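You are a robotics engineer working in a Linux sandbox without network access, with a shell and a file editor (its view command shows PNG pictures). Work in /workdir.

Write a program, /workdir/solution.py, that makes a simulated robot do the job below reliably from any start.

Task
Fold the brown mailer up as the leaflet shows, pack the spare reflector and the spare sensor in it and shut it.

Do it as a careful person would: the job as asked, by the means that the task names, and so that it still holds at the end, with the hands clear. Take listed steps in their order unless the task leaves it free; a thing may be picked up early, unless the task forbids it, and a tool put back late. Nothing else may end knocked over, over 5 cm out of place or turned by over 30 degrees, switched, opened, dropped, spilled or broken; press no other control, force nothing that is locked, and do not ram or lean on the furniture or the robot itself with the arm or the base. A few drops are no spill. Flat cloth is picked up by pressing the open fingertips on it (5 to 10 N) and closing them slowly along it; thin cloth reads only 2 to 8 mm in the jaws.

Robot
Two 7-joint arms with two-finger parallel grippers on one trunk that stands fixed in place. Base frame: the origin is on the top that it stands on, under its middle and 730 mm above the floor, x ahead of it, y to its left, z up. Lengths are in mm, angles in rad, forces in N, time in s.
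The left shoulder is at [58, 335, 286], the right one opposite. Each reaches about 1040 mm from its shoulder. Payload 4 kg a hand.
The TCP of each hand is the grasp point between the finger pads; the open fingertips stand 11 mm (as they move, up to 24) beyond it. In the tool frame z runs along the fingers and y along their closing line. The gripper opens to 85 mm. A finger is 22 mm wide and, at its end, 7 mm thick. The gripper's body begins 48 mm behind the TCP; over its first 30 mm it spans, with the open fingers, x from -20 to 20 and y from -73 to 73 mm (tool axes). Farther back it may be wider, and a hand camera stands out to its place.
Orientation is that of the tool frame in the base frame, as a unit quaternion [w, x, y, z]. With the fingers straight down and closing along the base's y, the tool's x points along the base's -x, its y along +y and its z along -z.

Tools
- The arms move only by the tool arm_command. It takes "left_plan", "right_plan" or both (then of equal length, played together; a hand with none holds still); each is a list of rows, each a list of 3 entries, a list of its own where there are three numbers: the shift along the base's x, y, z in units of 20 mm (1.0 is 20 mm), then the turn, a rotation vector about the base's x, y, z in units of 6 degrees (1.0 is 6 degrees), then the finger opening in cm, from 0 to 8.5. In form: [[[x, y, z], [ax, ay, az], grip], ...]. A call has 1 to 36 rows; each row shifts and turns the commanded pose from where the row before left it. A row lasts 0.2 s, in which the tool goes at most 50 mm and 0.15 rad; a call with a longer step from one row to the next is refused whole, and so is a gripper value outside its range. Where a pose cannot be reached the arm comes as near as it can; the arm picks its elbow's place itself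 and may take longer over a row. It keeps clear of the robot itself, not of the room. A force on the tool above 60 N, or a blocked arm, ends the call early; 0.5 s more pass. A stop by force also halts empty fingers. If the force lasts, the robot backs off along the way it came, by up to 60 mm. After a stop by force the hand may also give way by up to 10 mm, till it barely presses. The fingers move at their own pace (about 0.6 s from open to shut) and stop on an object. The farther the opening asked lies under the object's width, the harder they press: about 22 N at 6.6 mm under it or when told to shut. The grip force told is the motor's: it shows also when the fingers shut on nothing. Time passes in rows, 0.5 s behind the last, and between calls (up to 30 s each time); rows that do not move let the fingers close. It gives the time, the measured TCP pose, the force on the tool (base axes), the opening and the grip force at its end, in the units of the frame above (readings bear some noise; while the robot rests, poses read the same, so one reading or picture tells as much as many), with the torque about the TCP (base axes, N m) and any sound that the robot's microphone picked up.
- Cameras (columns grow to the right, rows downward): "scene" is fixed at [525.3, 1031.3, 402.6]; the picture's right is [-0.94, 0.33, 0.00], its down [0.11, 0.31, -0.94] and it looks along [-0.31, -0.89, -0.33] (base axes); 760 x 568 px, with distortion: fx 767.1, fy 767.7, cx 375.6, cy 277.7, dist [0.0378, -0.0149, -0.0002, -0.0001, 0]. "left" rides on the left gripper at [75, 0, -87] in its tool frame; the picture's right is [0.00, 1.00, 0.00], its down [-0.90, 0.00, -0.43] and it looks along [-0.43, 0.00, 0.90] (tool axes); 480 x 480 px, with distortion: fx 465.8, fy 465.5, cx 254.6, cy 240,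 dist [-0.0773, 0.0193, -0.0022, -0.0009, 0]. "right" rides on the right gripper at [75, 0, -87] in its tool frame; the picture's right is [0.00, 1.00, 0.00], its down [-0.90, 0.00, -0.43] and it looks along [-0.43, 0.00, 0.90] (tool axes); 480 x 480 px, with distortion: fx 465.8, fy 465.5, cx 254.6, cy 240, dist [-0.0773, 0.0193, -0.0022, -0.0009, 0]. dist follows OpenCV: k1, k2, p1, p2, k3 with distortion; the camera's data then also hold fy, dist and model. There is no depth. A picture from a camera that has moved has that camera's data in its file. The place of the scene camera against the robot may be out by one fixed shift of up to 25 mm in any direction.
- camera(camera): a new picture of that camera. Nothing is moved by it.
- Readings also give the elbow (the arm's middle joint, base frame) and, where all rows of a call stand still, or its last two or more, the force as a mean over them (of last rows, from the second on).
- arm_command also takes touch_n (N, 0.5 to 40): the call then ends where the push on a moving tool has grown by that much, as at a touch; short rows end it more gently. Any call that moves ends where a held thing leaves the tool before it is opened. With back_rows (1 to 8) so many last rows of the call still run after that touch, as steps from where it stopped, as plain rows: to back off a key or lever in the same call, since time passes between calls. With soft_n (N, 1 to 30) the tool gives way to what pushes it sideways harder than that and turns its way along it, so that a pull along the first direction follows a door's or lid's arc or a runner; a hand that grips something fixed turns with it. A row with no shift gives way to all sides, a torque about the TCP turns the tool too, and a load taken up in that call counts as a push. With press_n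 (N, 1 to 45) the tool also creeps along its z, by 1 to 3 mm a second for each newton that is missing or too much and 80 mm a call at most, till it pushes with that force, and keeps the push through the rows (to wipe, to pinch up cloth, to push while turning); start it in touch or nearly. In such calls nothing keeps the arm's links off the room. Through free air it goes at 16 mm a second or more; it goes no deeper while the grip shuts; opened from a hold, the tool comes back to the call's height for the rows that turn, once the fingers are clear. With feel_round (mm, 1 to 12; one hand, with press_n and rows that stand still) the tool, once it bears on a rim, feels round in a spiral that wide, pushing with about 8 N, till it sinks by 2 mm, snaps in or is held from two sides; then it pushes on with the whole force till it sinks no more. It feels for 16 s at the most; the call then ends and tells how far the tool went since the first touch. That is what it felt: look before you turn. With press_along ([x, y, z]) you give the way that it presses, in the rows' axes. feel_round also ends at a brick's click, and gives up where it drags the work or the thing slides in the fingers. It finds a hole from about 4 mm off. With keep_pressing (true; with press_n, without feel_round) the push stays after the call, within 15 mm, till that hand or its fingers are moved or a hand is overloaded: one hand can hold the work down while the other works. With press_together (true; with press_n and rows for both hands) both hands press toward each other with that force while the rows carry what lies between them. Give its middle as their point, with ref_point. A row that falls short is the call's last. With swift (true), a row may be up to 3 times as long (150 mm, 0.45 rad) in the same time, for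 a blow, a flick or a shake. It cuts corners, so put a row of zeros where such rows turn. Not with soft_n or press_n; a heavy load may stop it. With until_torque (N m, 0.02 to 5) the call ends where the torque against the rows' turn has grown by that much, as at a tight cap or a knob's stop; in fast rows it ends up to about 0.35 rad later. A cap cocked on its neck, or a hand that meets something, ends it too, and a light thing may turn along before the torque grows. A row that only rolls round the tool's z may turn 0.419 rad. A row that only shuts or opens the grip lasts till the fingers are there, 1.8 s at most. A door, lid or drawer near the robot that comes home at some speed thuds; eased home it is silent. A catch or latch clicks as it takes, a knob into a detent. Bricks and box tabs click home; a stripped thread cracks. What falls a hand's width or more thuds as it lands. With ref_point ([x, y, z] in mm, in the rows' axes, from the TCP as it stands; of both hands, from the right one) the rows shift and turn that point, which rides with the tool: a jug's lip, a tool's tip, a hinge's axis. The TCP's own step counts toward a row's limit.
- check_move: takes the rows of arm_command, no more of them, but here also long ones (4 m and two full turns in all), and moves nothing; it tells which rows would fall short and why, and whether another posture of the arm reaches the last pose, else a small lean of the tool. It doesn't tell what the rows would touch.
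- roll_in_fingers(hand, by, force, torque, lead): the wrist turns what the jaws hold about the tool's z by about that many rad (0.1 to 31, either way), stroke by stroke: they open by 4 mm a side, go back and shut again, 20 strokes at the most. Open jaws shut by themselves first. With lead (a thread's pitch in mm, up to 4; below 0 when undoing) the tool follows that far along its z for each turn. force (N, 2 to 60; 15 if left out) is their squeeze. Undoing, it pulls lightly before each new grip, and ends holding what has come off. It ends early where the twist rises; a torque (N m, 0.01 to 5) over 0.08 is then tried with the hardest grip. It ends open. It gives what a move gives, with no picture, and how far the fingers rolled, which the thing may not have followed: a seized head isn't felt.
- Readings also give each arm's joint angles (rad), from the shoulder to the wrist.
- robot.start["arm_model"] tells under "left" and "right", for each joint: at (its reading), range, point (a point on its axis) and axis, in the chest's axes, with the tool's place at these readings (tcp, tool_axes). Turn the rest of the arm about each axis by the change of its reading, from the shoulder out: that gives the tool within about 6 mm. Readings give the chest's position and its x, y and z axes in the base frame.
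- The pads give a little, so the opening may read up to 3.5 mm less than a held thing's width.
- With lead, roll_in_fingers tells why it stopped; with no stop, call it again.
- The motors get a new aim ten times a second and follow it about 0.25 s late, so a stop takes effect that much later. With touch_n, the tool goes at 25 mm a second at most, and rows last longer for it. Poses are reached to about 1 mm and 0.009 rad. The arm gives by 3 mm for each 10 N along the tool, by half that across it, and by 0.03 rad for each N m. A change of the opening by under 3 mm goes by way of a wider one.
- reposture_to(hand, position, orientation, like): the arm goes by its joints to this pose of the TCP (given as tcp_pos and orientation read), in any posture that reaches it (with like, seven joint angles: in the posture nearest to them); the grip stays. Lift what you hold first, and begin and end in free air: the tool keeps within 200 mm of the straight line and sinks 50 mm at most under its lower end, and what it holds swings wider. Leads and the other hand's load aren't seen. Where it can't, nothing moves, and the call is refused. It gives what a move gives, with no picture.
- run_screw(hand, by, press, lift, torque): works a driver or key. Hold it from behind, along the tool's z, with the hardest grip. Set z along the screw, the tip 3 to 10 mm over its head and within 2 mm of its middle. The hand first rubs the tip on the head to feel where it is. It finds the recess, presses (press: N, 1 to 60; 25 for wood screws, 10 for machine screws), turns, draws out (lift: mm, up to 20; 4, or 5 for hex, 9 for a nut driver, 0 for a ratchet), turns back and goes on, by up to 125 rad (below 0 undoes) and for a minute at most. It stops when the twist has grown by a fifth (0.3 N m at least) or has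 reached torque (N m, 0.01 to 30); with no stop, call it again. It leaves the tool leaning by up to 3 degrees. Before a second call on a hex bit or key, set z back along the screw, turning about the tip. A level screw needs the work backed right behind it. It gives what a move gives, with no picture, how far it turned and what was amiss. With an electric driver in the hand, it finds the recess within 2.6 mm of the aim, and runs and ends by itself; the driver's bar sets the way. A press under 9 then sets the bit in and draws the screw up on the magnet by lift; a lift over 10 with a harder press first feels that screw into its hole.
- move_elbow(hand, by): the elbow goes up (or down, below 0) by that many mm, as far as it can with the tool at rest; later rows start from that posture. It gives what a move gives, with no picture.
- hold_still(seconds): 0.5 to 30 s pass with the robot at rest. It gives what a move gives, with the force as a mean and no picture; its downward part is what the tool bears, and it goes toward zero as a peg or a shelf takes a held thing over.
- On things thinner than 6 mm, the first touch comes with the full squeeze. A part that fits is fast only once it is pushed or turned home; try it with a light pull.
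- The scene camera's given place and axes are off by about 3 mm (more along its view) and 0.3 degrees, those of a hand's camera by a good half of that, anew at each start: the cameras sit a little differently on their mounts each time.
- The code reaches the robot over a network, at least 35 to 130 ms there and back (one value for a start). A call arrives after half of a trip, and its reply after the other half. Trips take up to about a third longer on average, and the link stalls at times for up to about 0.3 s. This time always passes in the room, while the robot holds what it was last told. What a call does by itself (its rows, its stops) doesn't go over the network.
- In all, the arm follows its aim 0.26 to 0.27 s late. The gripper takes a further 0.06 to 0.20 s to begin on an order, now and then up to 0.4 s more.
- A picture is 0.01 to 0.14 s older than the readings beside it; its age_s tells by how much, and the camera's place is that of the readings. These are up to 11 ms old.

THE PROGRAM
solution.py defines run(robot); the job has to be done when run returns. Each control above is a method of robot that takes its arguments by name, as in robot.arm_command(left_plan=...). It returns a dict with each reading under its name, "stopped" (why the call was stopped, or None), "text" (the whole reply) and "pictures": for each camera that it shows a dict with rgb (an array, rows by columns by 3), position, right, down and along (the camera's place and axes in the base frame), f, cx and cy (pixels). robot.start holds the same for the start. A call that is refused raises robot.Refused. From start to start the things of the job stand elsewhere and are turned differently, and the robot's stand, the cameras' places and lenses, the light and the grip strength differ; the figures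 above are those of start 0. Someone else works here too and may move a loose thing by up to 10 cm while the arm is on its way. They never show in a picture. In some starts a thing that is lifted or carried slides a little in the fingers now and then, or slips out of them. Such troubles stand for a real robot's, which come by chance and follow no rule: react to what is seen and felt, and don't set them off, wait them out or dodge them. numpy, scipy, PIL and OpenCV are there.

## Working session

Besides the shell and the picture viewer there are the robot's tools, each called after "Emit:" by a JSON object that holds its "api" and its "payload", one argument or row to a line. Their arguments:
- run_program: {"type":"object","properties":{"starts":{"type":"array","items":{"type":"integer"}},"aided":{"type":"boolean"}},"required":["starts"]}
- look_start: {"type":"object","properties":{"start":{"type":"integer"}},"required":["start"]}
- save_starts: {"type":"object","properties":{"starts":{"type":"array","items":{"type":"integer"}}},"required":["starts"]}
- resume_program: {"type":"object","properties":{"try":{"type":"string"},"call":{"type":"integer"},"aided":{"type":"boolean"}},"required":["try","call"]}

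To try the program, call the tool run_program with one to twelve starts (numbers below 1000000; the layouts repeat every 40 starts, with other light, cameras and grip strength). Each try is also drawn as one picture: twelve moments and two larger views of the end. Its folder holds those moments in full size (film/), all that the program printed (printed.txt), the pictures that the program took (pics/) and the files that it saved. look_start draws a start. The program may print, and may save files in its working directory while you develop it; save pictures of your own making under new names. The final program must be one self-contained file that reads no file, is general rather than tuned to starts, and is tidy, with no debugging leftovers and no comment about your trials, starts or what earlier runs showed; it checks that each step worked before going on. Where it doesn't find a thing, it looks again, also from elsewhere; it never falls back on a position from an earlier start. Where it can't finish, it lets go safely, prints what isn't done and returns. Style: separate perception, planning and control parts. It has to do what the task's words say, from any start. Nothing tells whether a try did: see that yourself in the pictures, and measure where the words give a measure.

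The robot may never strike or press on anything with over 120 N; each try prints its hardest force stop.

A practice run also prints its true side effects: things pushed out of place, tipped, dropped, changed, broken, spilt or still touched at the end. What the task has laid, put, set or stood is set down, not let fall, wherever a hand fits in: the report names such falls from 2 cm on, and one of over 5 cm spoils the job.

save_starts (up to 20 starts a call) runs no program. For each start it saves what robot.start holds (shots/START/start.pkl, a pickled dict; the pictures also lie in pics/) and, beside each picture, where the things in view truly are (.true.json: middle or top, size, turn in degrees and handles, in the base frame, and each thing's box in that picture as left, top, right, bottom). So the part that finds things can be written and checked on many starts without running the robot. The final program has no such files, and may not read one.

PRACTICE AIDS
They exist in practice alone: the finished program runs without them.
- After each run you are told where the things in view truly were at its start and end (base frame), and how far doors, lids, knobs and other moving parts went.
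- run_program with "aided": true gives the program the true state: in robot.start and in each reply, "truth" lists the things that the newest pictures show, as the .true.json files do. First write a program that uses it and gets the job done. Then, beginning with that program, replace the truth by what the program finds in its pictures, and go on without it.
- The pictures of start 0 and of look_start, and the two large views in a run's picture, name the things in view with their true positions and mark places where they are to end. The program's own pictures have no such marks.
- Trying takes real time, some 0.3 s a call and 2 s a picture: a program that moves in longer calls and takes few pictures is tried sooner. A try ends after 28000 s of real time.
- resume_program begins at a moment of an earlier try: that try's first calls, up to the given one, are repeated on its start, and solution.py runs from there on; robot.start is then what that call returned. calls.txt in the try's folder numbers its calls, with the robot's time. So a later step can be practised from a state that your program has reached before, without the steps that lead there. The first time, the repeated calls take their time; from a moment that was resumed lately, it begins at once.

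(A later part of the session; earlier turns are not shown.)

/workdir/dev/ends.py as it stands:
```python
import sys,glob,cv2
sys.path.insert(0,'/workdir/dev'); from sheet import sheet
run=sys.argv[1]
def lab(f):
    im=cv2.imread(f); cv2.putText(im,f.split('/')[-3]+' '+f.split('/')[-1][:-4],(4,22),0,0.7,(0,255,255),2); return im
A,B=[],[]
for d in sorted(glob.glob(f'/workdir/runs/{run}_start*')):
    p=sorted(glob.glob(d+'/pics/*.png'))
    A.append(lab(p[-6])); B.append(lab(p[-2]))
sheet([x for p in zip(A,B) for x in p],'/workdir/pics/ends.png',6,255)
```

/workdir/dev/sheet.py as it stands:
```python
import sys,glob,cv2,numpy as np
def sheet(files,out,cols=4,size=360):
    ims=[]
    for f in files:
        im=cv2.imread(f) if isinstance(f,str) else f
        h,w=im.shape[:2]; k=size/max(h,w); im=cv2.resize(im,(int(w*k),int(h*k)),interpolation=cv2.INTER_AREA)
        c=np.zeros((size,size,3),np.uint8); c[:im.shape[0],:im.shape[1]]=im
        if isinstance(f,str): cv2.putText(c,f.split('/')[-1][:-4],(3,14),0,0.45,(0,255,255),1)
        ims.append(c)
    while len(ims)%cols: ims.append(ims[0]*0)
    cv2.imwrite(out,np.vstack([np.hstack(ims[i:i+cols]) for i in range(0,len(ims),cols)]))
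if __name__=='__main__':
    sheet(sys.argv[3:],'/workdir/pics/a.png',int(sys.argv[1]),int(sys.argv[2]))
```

Emit:
{"api": "run_program", "payload": {
  "starts": [435,436,437,439],
  "aided": false
}}

```text
start 435: the program ran to its end; ended at 665 s after 268 calls; force stops 0; side effects: none; picture: runs/093_start435/film.png
truly, at the start (base frame, mm): brown mailer middle [304.0, -39.0, 2.0], turned 75.0 degrees; spare reflector middle [206.0, 277.0, 9.0], turned -20.0 degrees; brown mailer inside top [300.0, -38.0, 3.0], turned 75.0 degrees; spare sensor middle [365.0, -398.0, 11.0], turned -124.0 degrees; brown mailer right front ear middle [432.0, 67.0, 2.0], turned to -0.0 degrees (shut 90.0, open 0.0); brown mailer right outer wall middle [340.0, 96.0, 2.0], turned to 0.0 degrees (shut 90.0, open 0.0); brown mailer right wall top middle [349.0, 130.0, 2.0], turned to 0.0 degrees (shut 90.0, open 0.0); brown mailer right inner wall middle [358.0, 163.0, 2.0], turned to 0.0 degrees (shut 90.0, open 0.0); brown mailer left front ear middle [363.0, -194.0, 2.0], turned to -0.0 degrees (shut 90.0, open 0.0); brown mailer front wall middle [399.0, -64.0, 2.0], turned to 0.0 degrees (shut 90.0, open 0.0); brown mailer right back ear middle [245.0, 116.0, 2.0], turned to 0.0 degrees (shut 90.0, open 0.0); brown mailer left wall top middle [259.0, -208.0, 2.0], turned to 0.0 degrees (shut 90.0, open 0.0); brown mailer left outer wall middle [268.0, -174.0, 2.0], turned to 0.0 degrees (shut 90.0, open 0.0); brown mailer left inner wall middle [250.0, -241.0, 2.0], turned to 0.0 degrees (shut 90.0, open 0.0); brown mailer back wall middle [209.0, -14.0, 2.0], turned to -0.0 degrees (shut 90.0, open 0.0); brown mailer right lid wing middle [146.0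, 128.0, 2.0], turned to 0.0 degrees (shut 90.0, open 0.0)
truly, at the end (base frame, mm): brown mailer middle [275.0, 3.0, 2.0], turned 89.0 degrees; brown mailer right wall top middle [277.0, 108.0, 64.0], turned to 92.3 degrees (shut 90.0, open 0.0); brown mailer left wall top middle [274.0, -102.0, 64.0], turned to 91.6 degrees (shut 90.0, open 0.0); brown mailer right front ear middle [315.0, 108.0, 33.0], turned to 89.6 degrees (shut 90.0, open 0.0); brown mailer left front ear middle [312.0, -102.0, 33.0], turned to 89.6 degrees (shut 90.0, open 0.0); brown mailer right outer wall middle [277.0, 112.0, 33.0], turned to 89.6 degrees (shut 90.0, open 0.0); brown mailer left outer wall middle [274.0, -105.0, 33.0], turned to 89.5 degrees (shut 90.0, open 0.0); brown mailer right lid wing middle [273.0, 101.0, 39.0], turned to 89.0 degrees (shut 90.0, open 0.0); brown mailer left lid wing middle [271.0, -94.0, 39.0], turned to 89.0 degrees (shut 90.0, open 0.0); brown mailer right inner wall middle [277.0, 105.0, 33.0], turned to 87.1 degrees (shut 90.0, open 0.0); brown mailer left inner wall middle [274.0, -98.0, 33.0], turned to 87.8 degrees (shut 90.0, open 0.0); brown mailer lid middle [271.0, 3.0, 62.0], turned to 94.5 degrees (shut 90.0, open 0.0); brown mailer front wall middle [344.0, 2.0, 33.0], turned to 87.0 degrees (shut 90.0, open 0.0); brown mailer tuck flap middle [337.0, 2.0, 32.0], turned to 84.6 degrees (shut 90.0, open 0.0); brown mailer back wall middle [207.0, 4.0, 33.0], turned to 87.5 degrees (shut 90.0, open 0.0)
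truly, parts that move: brown mailer right front ear turns from 90 (shut) to 0 (open) degrees: -0 at the start, -78.8 to 171.8 on the way, 89.6 at the end; brown mailer right outer wall turns from 90 (shut) to 0 (open) degrees: 0 at the start, -0.1 to 90.4 on the way, 89.6 at the end; brown mailer right wall top turns from 90 (shut) to 0 (open) degrees: 0 at the start, 0 to 95.5 on the way, 92.3 at the end; brown mailer right inner wall turns from 90 (shut) to 0 (open) degrees: 0 at the start, 0 to 110.3 on the way, 87.1 at the end; brown mailer left front ear turns from 90 (shut) to 0 (open) degrees: -0 at the start, -78.8 to 167.3 on the way, 89.6 at the end; brown mailer front wall turns from 90 (shut) to 0 (open) degrees: 0 at the start, 0 to 161.8 on the way, 87 at the end; brown mailer right back ear turns from 90 (shut) to 0 (open) degrees: 0 at the start, 0 to 172 on the way, 89.6 at the end; brown mailer left wall top turns from 90 (shut) to 0 (open) degrees: 0 at the start, 0 to 94 on the way, 91.6 at the end
Done: the mailer is folded, packed and shut.

start 436: the program ran to its end; ended at 691 s after 279 calls; force stops 0; side effects: none; picture: runs/093_start436/film.png
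truly, at the start (base frame, mm): brown mailer middle [190.0, -77.0, 2.0], turned 55.0 degrees; spare reflector middle [262.0, 237.0, 9.0], turned 94.0 degrees; brown mailer inside top [187.0, -75.0, 3.0], turned 55.0 degrees; spare sensor middle [291.0, -421.0, 11.0], turned -122.0 degrees; brown mailer right front ear middle [346.0, -22.0, 2.0], turned to -0.0 degrees (shut 90.0, open 0.0); brown mailer right inner wall middle [309.0, 95.0, 2.0], turned to 0.0 degrees (shut 90.0, open 0.0); brown mailer right wall top middle [290.0, 66.0, 2.0], turned to 0.0 degrees (shut 90.0, open 0.0); brown mailer right outer wall middle [270.0, 38.0, 2.0], turned to 0.0 degrees (shut 90.0, open 0.0); brown mailer front wall middle [270.0, -133.0, 2.0], turned to 0.0 degrees (shut 90.0, open 0.0); lid middle [280.0, -810.0, 22.0], turned -90.0 degrees; brown mailer left front ear middle [193.0, -243.0, 2.0], turned to -0.0 degrees (shut 90.0, open 0.0)
truly, at the end (base frame, mm): brown mailer middle [283.0, -1.0, 2.0], turned 90.0 degrees; brown mailer left wall top middle [283.0, -106.0, 65.0], turned to 90.8 degrees (shut 90.0, open 0.0); brown mailer right wall top middle [283.0, 105.0, 64.0], turned to 91.5 degrees (shut 90.0, open 0.0); brown mailer left front ear middle [321.0, -106.0, 33.0], turned to 89.6 degrees (shut 90.0, open 0.0); brown mailer right front ear middle [321.0, 105.0, 33.0], turned to 89.6 degrees (shut 90.0, open 0.0); brown mailer left outer wall middle [283.0, -109.0, 33.0], turned to 89.5 degrees (shut 90.0, open 0.0); brown mailer left lid wing middle [280.0, -98.0, 39.0], turned to 89.0 degrees (shut 90.0, open 0.0); brown mailer right outer wall middle [283.0, 108.0, 33.0], turned to 89.5 degrees (shut 90.0, open 0.0); brown mailer right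 lid wing middle [280.0, 97.0, 39.0], turned to 89.0 degrees (shut 90.0, open 0.0); brown mailer left inner wall middle [283.0, -102.0, 33.0], turned to 88.5 degrees (shut 90.0, open 0.0); brown mailer right inner wall middle [283.0, 101.0, 33.0], turned to 87.9 degrees (shut 90.0, open 0.0); brown mailer lid middle [279.0, -1.0, 62.0], turned to 94.0 degrees (shut 90.0, open 0.0); brown mailer front wall middle [351.0, -1.0, 33.0], turned to 86.9 degrees (shut 90.0, open 0.0); brown mailer tuck flap middle [345.0, -1.0, 32.0], turned to 85.2 degrees (shut 90.0, open 0.0); brown mailer back wall middle [215.0, -1.0, 33.0], turned to 88.0 degrees (shut 90.0, open 0.0)
truly, parts that move: brown mailer right front ear turns from 90 (shut) to 0 (open) degrees: -0 at the start, -78.8 to 170.7 on the way, 89.6 at the end; brown mailer right inner wall turns from 90 (shut) to 0 (open) degrees: 0 at the start, 0 to 110.5 on the way, 87.9 at the end; brown mailer right wall top turns from 90 (shut) to 0 (open) degrees: 0 at the start, 0 to 95.8 on the way, 91.5 at the end; brown mailer right outer wall turns from 90 (shut) to 0 (open) degrees: 0 at the start, -0.1 to 90.4 on the way, 89.5 at the end; brown mailer front wall turns from 90 (shut) to 0 (open) degrees: 0 at the start, 0 to 162 on the way, 86.9 at the end; brown mailer left front ear turns from 90 (shut) to 0 (open) degrees: -0 at the start, -78.8 to 166.8 on the way, 89.6 at the end; brown mailer left outer wall turns from 90 (shut) to 0 (open) degrees: 0 at the start, -0.1 to 90.4 on the way, 89.5 at the end; brown mailer left wall top turns from 90 (shut) to 0 (open) degrees: 0 at the start, 0 to 93.7 on the way, 90.8 at the end
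pack: the reflector slipped out of the fingers
Done: the mailer is folded, packed and shut.

start 437: the program ran to its end; ended at 638 s after 262 calls; force stops 0; side effects: none; picture: runs/093_start437/film.png
truly, at the start (base frame, mm): brown mailer middle [225.0, -83.0, 2.0], turned 67.0 degrees; spare reflector middle [260.0, 292.0, 9.0], turned 49.0 degrees; brown mailer inside top [222.0, -81.0, 3.0], turned 67.0 degrees; spare sensor middle [186.0, -427.0, 11.0], turned 166.0 degrees; brown mailer right front ear middle [367.0, 3.0, 2.0], turned to -0.0 degrees (shut 90.0, open 0.0); brown mailer right inner wall middle [308.0, 109.0, 2.0], turned to 0.0 degrees (shut 90.0, open 0.0); brown mailer right wall top middle [294.0, 78.0, 2.0], turned to 0.0 degrees (shut 90.0, open 0.0); brown mailer right outer wall middle [280.0, 46.0, 2.0], turned to 0.0 degrees (shut 90.0, open 0.0); brown mailer front wall middle [315.0, -121.0, 2.0], turned to 0.0 degrees (shut 90.0, open 0.0); brown mailer right back ear middle [189.0, 79.0, 2.0], turned to 0.0 degrees (shut 90.0, open 0.0); brown mailer back wall middle [135.0, -44.0, 2.0], turned to -0.0 degrees (shut 90.0, open 0.0); brown mailer left front ear middle [261.0, -245.0, 2.0], turned to -0.0 degrees (shut 90.0, open 0.0); brown mailer right lid wing middle [92.0, 105.0, 2.0], turned to 0.0 degrees (shut 90.0, open 0.0); brown mailer left outer wall middle [170.0, -212.0, 2.0], turned to 0.0 degrees (shut 90.0, open 0.0)
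truly, at the end (base frame, mm): brown mailer middle [280.0, 0.0, 2.0], turned 91.0 degrees; brown mailer left wall top middle [282.0, -105.0, 64.0], turned to 91.2 degrees (shut 90.0, open 0.0); brown mailer right wall top middle [279.0, 105.0, 64.0], turned to 92.4 degrees (shut 90.0, open 0.0); brown mailer left front ear middle [320.0, -105.0, 34.0], turned to 89.6 degrees (shut 90.0, open 0.0); brown mailer right front ear middle [317.0, 106.0, 34.0], turned to 89.6 degrees (shut 90.0, open 0.0); brown mailer left outer wall middle [282.0, -109.0, 33.0], turned to 89.5 degrees (shut 90.0, open 0.0); brown mailer left lid wing middle [279.0, -98.0, 39.0], turned to 89.0 degrees (shut 90.0, open 0.0); brown mailer right outer wall middle [278.0, 108.0, 33.0], turned to 89.6 degrees (shut 90.0, open 0.0); brown mailer left inner wall middle [282.0, -101.0, 33.0], turned to 88.1 degrees (shut 90.0, open 0.0); brown mailer right lid wing middle [276.0, 97.0, 39.0], turned to 89.0 degrees (shut 90.0, open 0.0); brown mailer right inner wall middle [279.0, 101.0, 33.0], turned to 87.0 degrees (shut 90.0, open 0.0); brown mailer lid middle [277.0, 0.0, 62.0], turned to 93.7 degrees (shut 90.0, open 0.0); brown mailer front wall middle [349.0, 1.0, 33.0], turned to 86.5 degrees (shut 90.0, open 0.0); brown mailer tuck flap middle [343.0, 1.0, 32.0], turned to 85.5 degrees (shut 90.0, open 0.0); brown mailer back wall middle [213.0, -1.0, 33.0], turned to 88.3 degrees (shut 90.0, open 0.0)
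truly, parts that move: brown mailer right front ear turns from 90 (shut) to 0 (open) degrees: -0 at the start, -78.9 to 170.7 on the way, 89.6 at the end; brown mailer right inner wall turns from 90 (shut) to 0 (open) degrees: 0 at the start, 0 to 108.9 on the way, 87 at the end; brown mailer right wall top turns from 90 (shut) to 0 (open) degrees: 0 at the start, 0 to 98.6 on the way, 92.4 at the end; brown mailer right outer wall turns from 90 (shut) to 0 (open) degrees: 0 at the start, -0.1 to 90.4 on the way, 89.6 at the end; brown mailer front wall turns from 90 (shut) to 0 (open) degrees: 0 at the start, 0 to 161.9 on the way, 86.5 at the end; brown mailer right back ear turns from 90 (shut) to 0 (open) degrees: 0 at the start, 0 to 172 on the way, 89.6 at the end; brown mailer back wall turns from 90 (shut) to 0 (open) degrees: -0 at the start, -0 to 88.3 on the way, 88.3 at the end; brown mailer left front ear turns from 90 (shut) to 0 (open) degrees: -0 at the start, -78.9 to 166 on the way, 89.6 at the end
Done: the mailer is folded, packed and shut.

start 439: the program ran to its end; ended at 632 s after 253 calls; force stops 0; side effects: none; picture: runs/093_start439/film.png
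truly, at the start (base frame, mm): brown mailer middle [163.0, -11.0, 2.0], turned 69.0 degrees; spare reflector middle [198.0, 362.0, 9.0], turned -126.0 degrees; brown mailer inside top [159.0, -10.0, 3.0], turned 69.0 degrees; spare sensor middle [226.0, -341.0, 11.0], turned 69.0 degrees; brown mailer right front ear middle [302.0, 79.0, 2.0], turned to -0.0 degrees (shut 90.0, open 0.0); brown mailer right inner wall middle [238.0, 184.0, 2.0], turned to 0.0 degrees (shut 90.0, open 0.0); brown mailer right wall top middle [226.0, 152.0, 2.0], turned to 0.0 degrees (shut 90.0, open 0.0); brown mailer front wall middle [254.0, -47.0, 2.0], turned to 0.0 degrees (shut 90.0, open 0.0); brown mailer right outer wall middle [213.0, 119.0, 2.0], turned to 0.0 degrees (shut 90.0, open 0.0); brown mailer left front ear middle [204.0, -172.0, 2.0], turned to -0.0 degrees (shut 90.0, open 0.0); brown mailer right back ear middle [121.0, 149.0, 2.0], turned to 0.0 degrees (shut 90.0, open 0.0)
truly, at the end (base frame, mm): brown mailer middle [266.0, 0.0, 2.0], turned 91.0 degrees; brown mailer left wall top middle [268.0, -106.0, 64.0], turned to 91.1 degrees (shut 90.0, open 0.0); brown mailer right wall top middle [265.0, 105.0, 64.0], turned to 92.2 degrees (shut 90.0, open 0.0); brown mailer right front ear middle [303.0, 105.0, 34.0], turned to 89.6 degrees (shut 90.0, open 0.0); brown mailer left front ear middle [307.0, -105.0, 34.0], turned to 89.6 degrees (shut 90.0, open 0.0); brown mailer right outer wall middle [264.0, 108.0, 33.0], turned to 89.5 degrees (shut 90.0, open 0.0); brown mailer left outer wall middle [268.0, -109.0, 33.0], turned to 89.5 degrees (shut 90.0, open 0.0); brown mailer left lid wing middle [265.0, -98.0, 39.0], turned to 89.0 degrees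 (shut 90.0, open 0.0); brown mailer right lid wing middle [261.0, 97.0, 39.0], turned to 89.0 degrees (shut 90.0, open 0.0); brown mailer left inner wall middle [268.0, -102.0, 33.0], turned to 88.2 degrees (shut 90.0, open 0.0); brown mailer right inner wall middle [265.0, 101.0, 33.0], turned to 87.1 degrees (shut 90.0, open 0.0); brown mailer lid middle [262.0, -1.0, 62.0], turned to 94.3 degrees (shut 90.0, open 0.0); brown mailer front wall middle [335.0, 1.0, 33.0], turned to 86.5 degrees (shut 90.0, open 0.0); brown mailer tuck flap middle [328.0, 1.0, 32.0], turned to 84.9 degrees (shut 90.0, open 0.0); brown mailer back wall middle [199.0, -2.0, 33.0], turned to 87.8 degrees (shut 90.0, open 0.0)
truly, parts that move: brown mailer right front ear turns from 90 (shut) to 0 (open) degrees: -0 at the start, -78.9 to 170.6 on the way, 89.6 at the end; brown mailer right inner wall turns from 90 (shut) to 0 (open) degrees: 0 at the start, 0 to 108.8 on the way, 87.1 at the end; brown mailer right wall top turns from 90 (shut) to 0 (open) degrees: 0 at the start, 0 to 97.7 on the way, 92.2 at the end; brown mailer front wall turns from 90 (shut) to 0 (open) degrees: 0 at the start, 0 to 161.8 on the way, 86.5 at the end; brown mailer right outer wall turns from 90 (shut) to 0 (open) degrees: 0 at the start, -0.1 to 90.4 on the way, 89.5 at the end; brown mailer left front ear turns from 90 (shut) to 0 (open) degrees: -0 at the start, -78.9 to 167.4 on the way, 89.6 at the end; brown mailer right back ear turns from 90 (shut) to 0 (open) degrees: 0 at the start, 0 to 172 on the way, 89.6 at the end; brown mailer left outer wall turns from 90 (shut) to 0 (open) degrees: 0 at the start, -0.1 to 90.4 on the way, 89.5 at the end
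Done: the mailer is folded, packed and shut.
```

```bash
cd /workdir; sed -i "s#ends.png',6,255#ends.png',8,200#" dev/ends.py; python3 dev/ends.py '09[23]'; python3 dev/sheet.py 6 250 $(ls runs/093_start436/pics/*.png | tail -14 | head -6) $(ls runs/092_start432/film/*.png | sed -n 2,7p); cmp solution.py keep/solution_090.py && cmp solution.py runs/093_start439/solution.py && echo same; cat runs/09[0-3]_start*/printed.txt | cut -c1-70 | sort | uniq -c
```

```text
same
     40 Done: the mailer is folded, packed and shut.
      1 clear away: the fingers missed the reflector
      1 fold front wall: the left hand was stopped (stopped in row 10 (right h
      1 fold front wall: the left hand was stopped (stopped in row 11 (right h
      1 pack: the fingers missed the sensor
      2 pack: the reflector slipped out of the fingers
      3 pack: the sensor slipped out of the fingers
```

View /workdir/pics/ends.png

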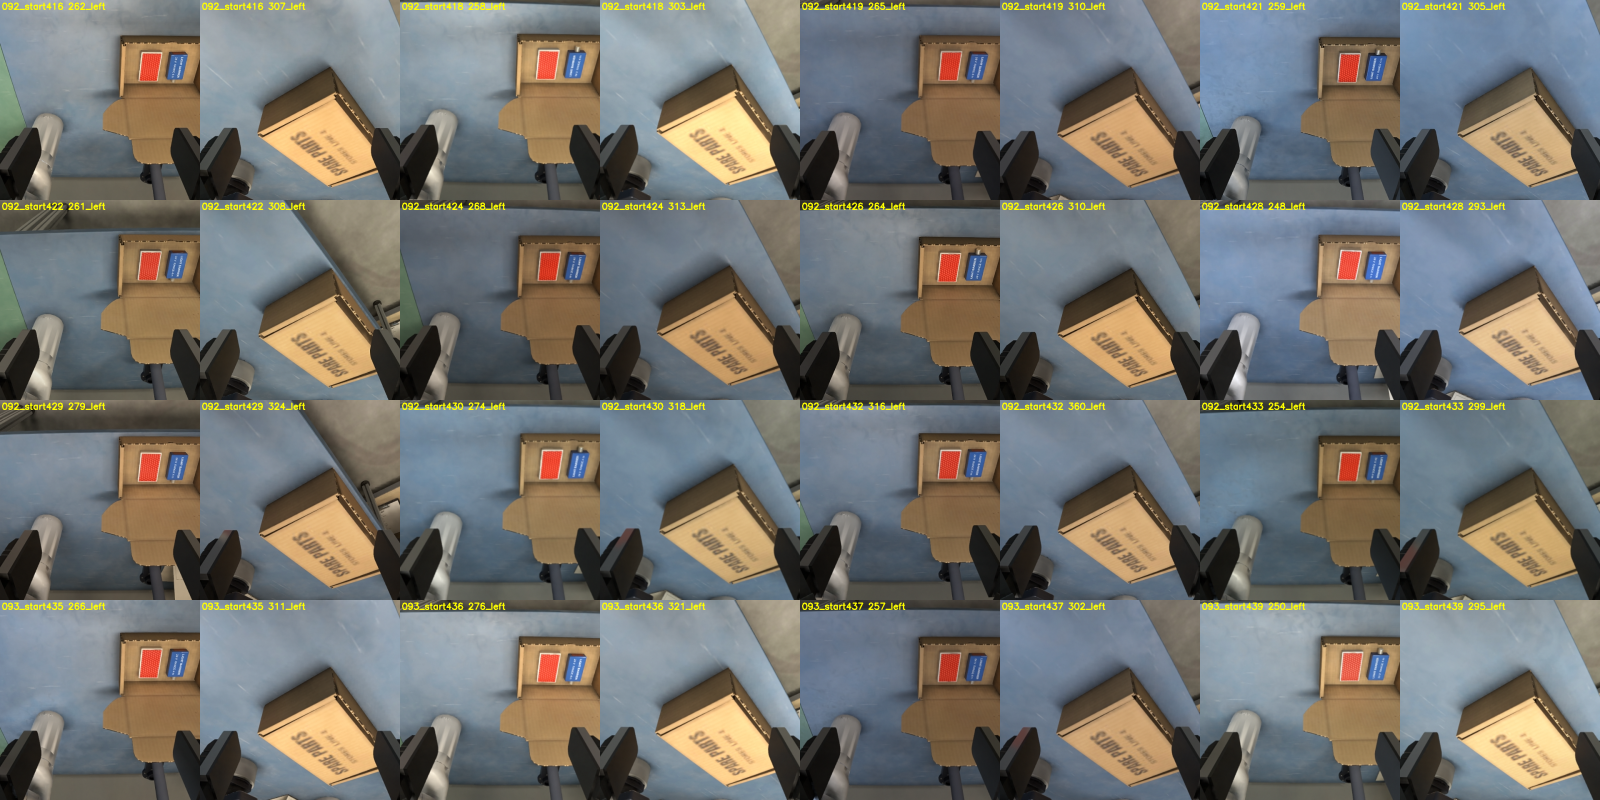

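View /workdir/pics/a.png

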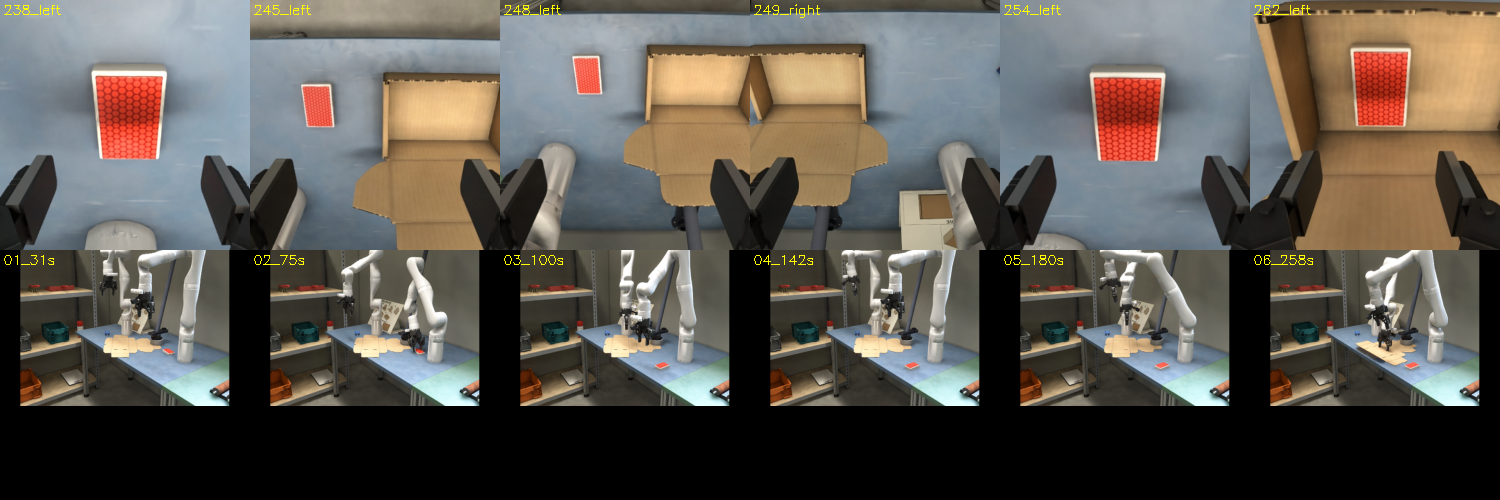

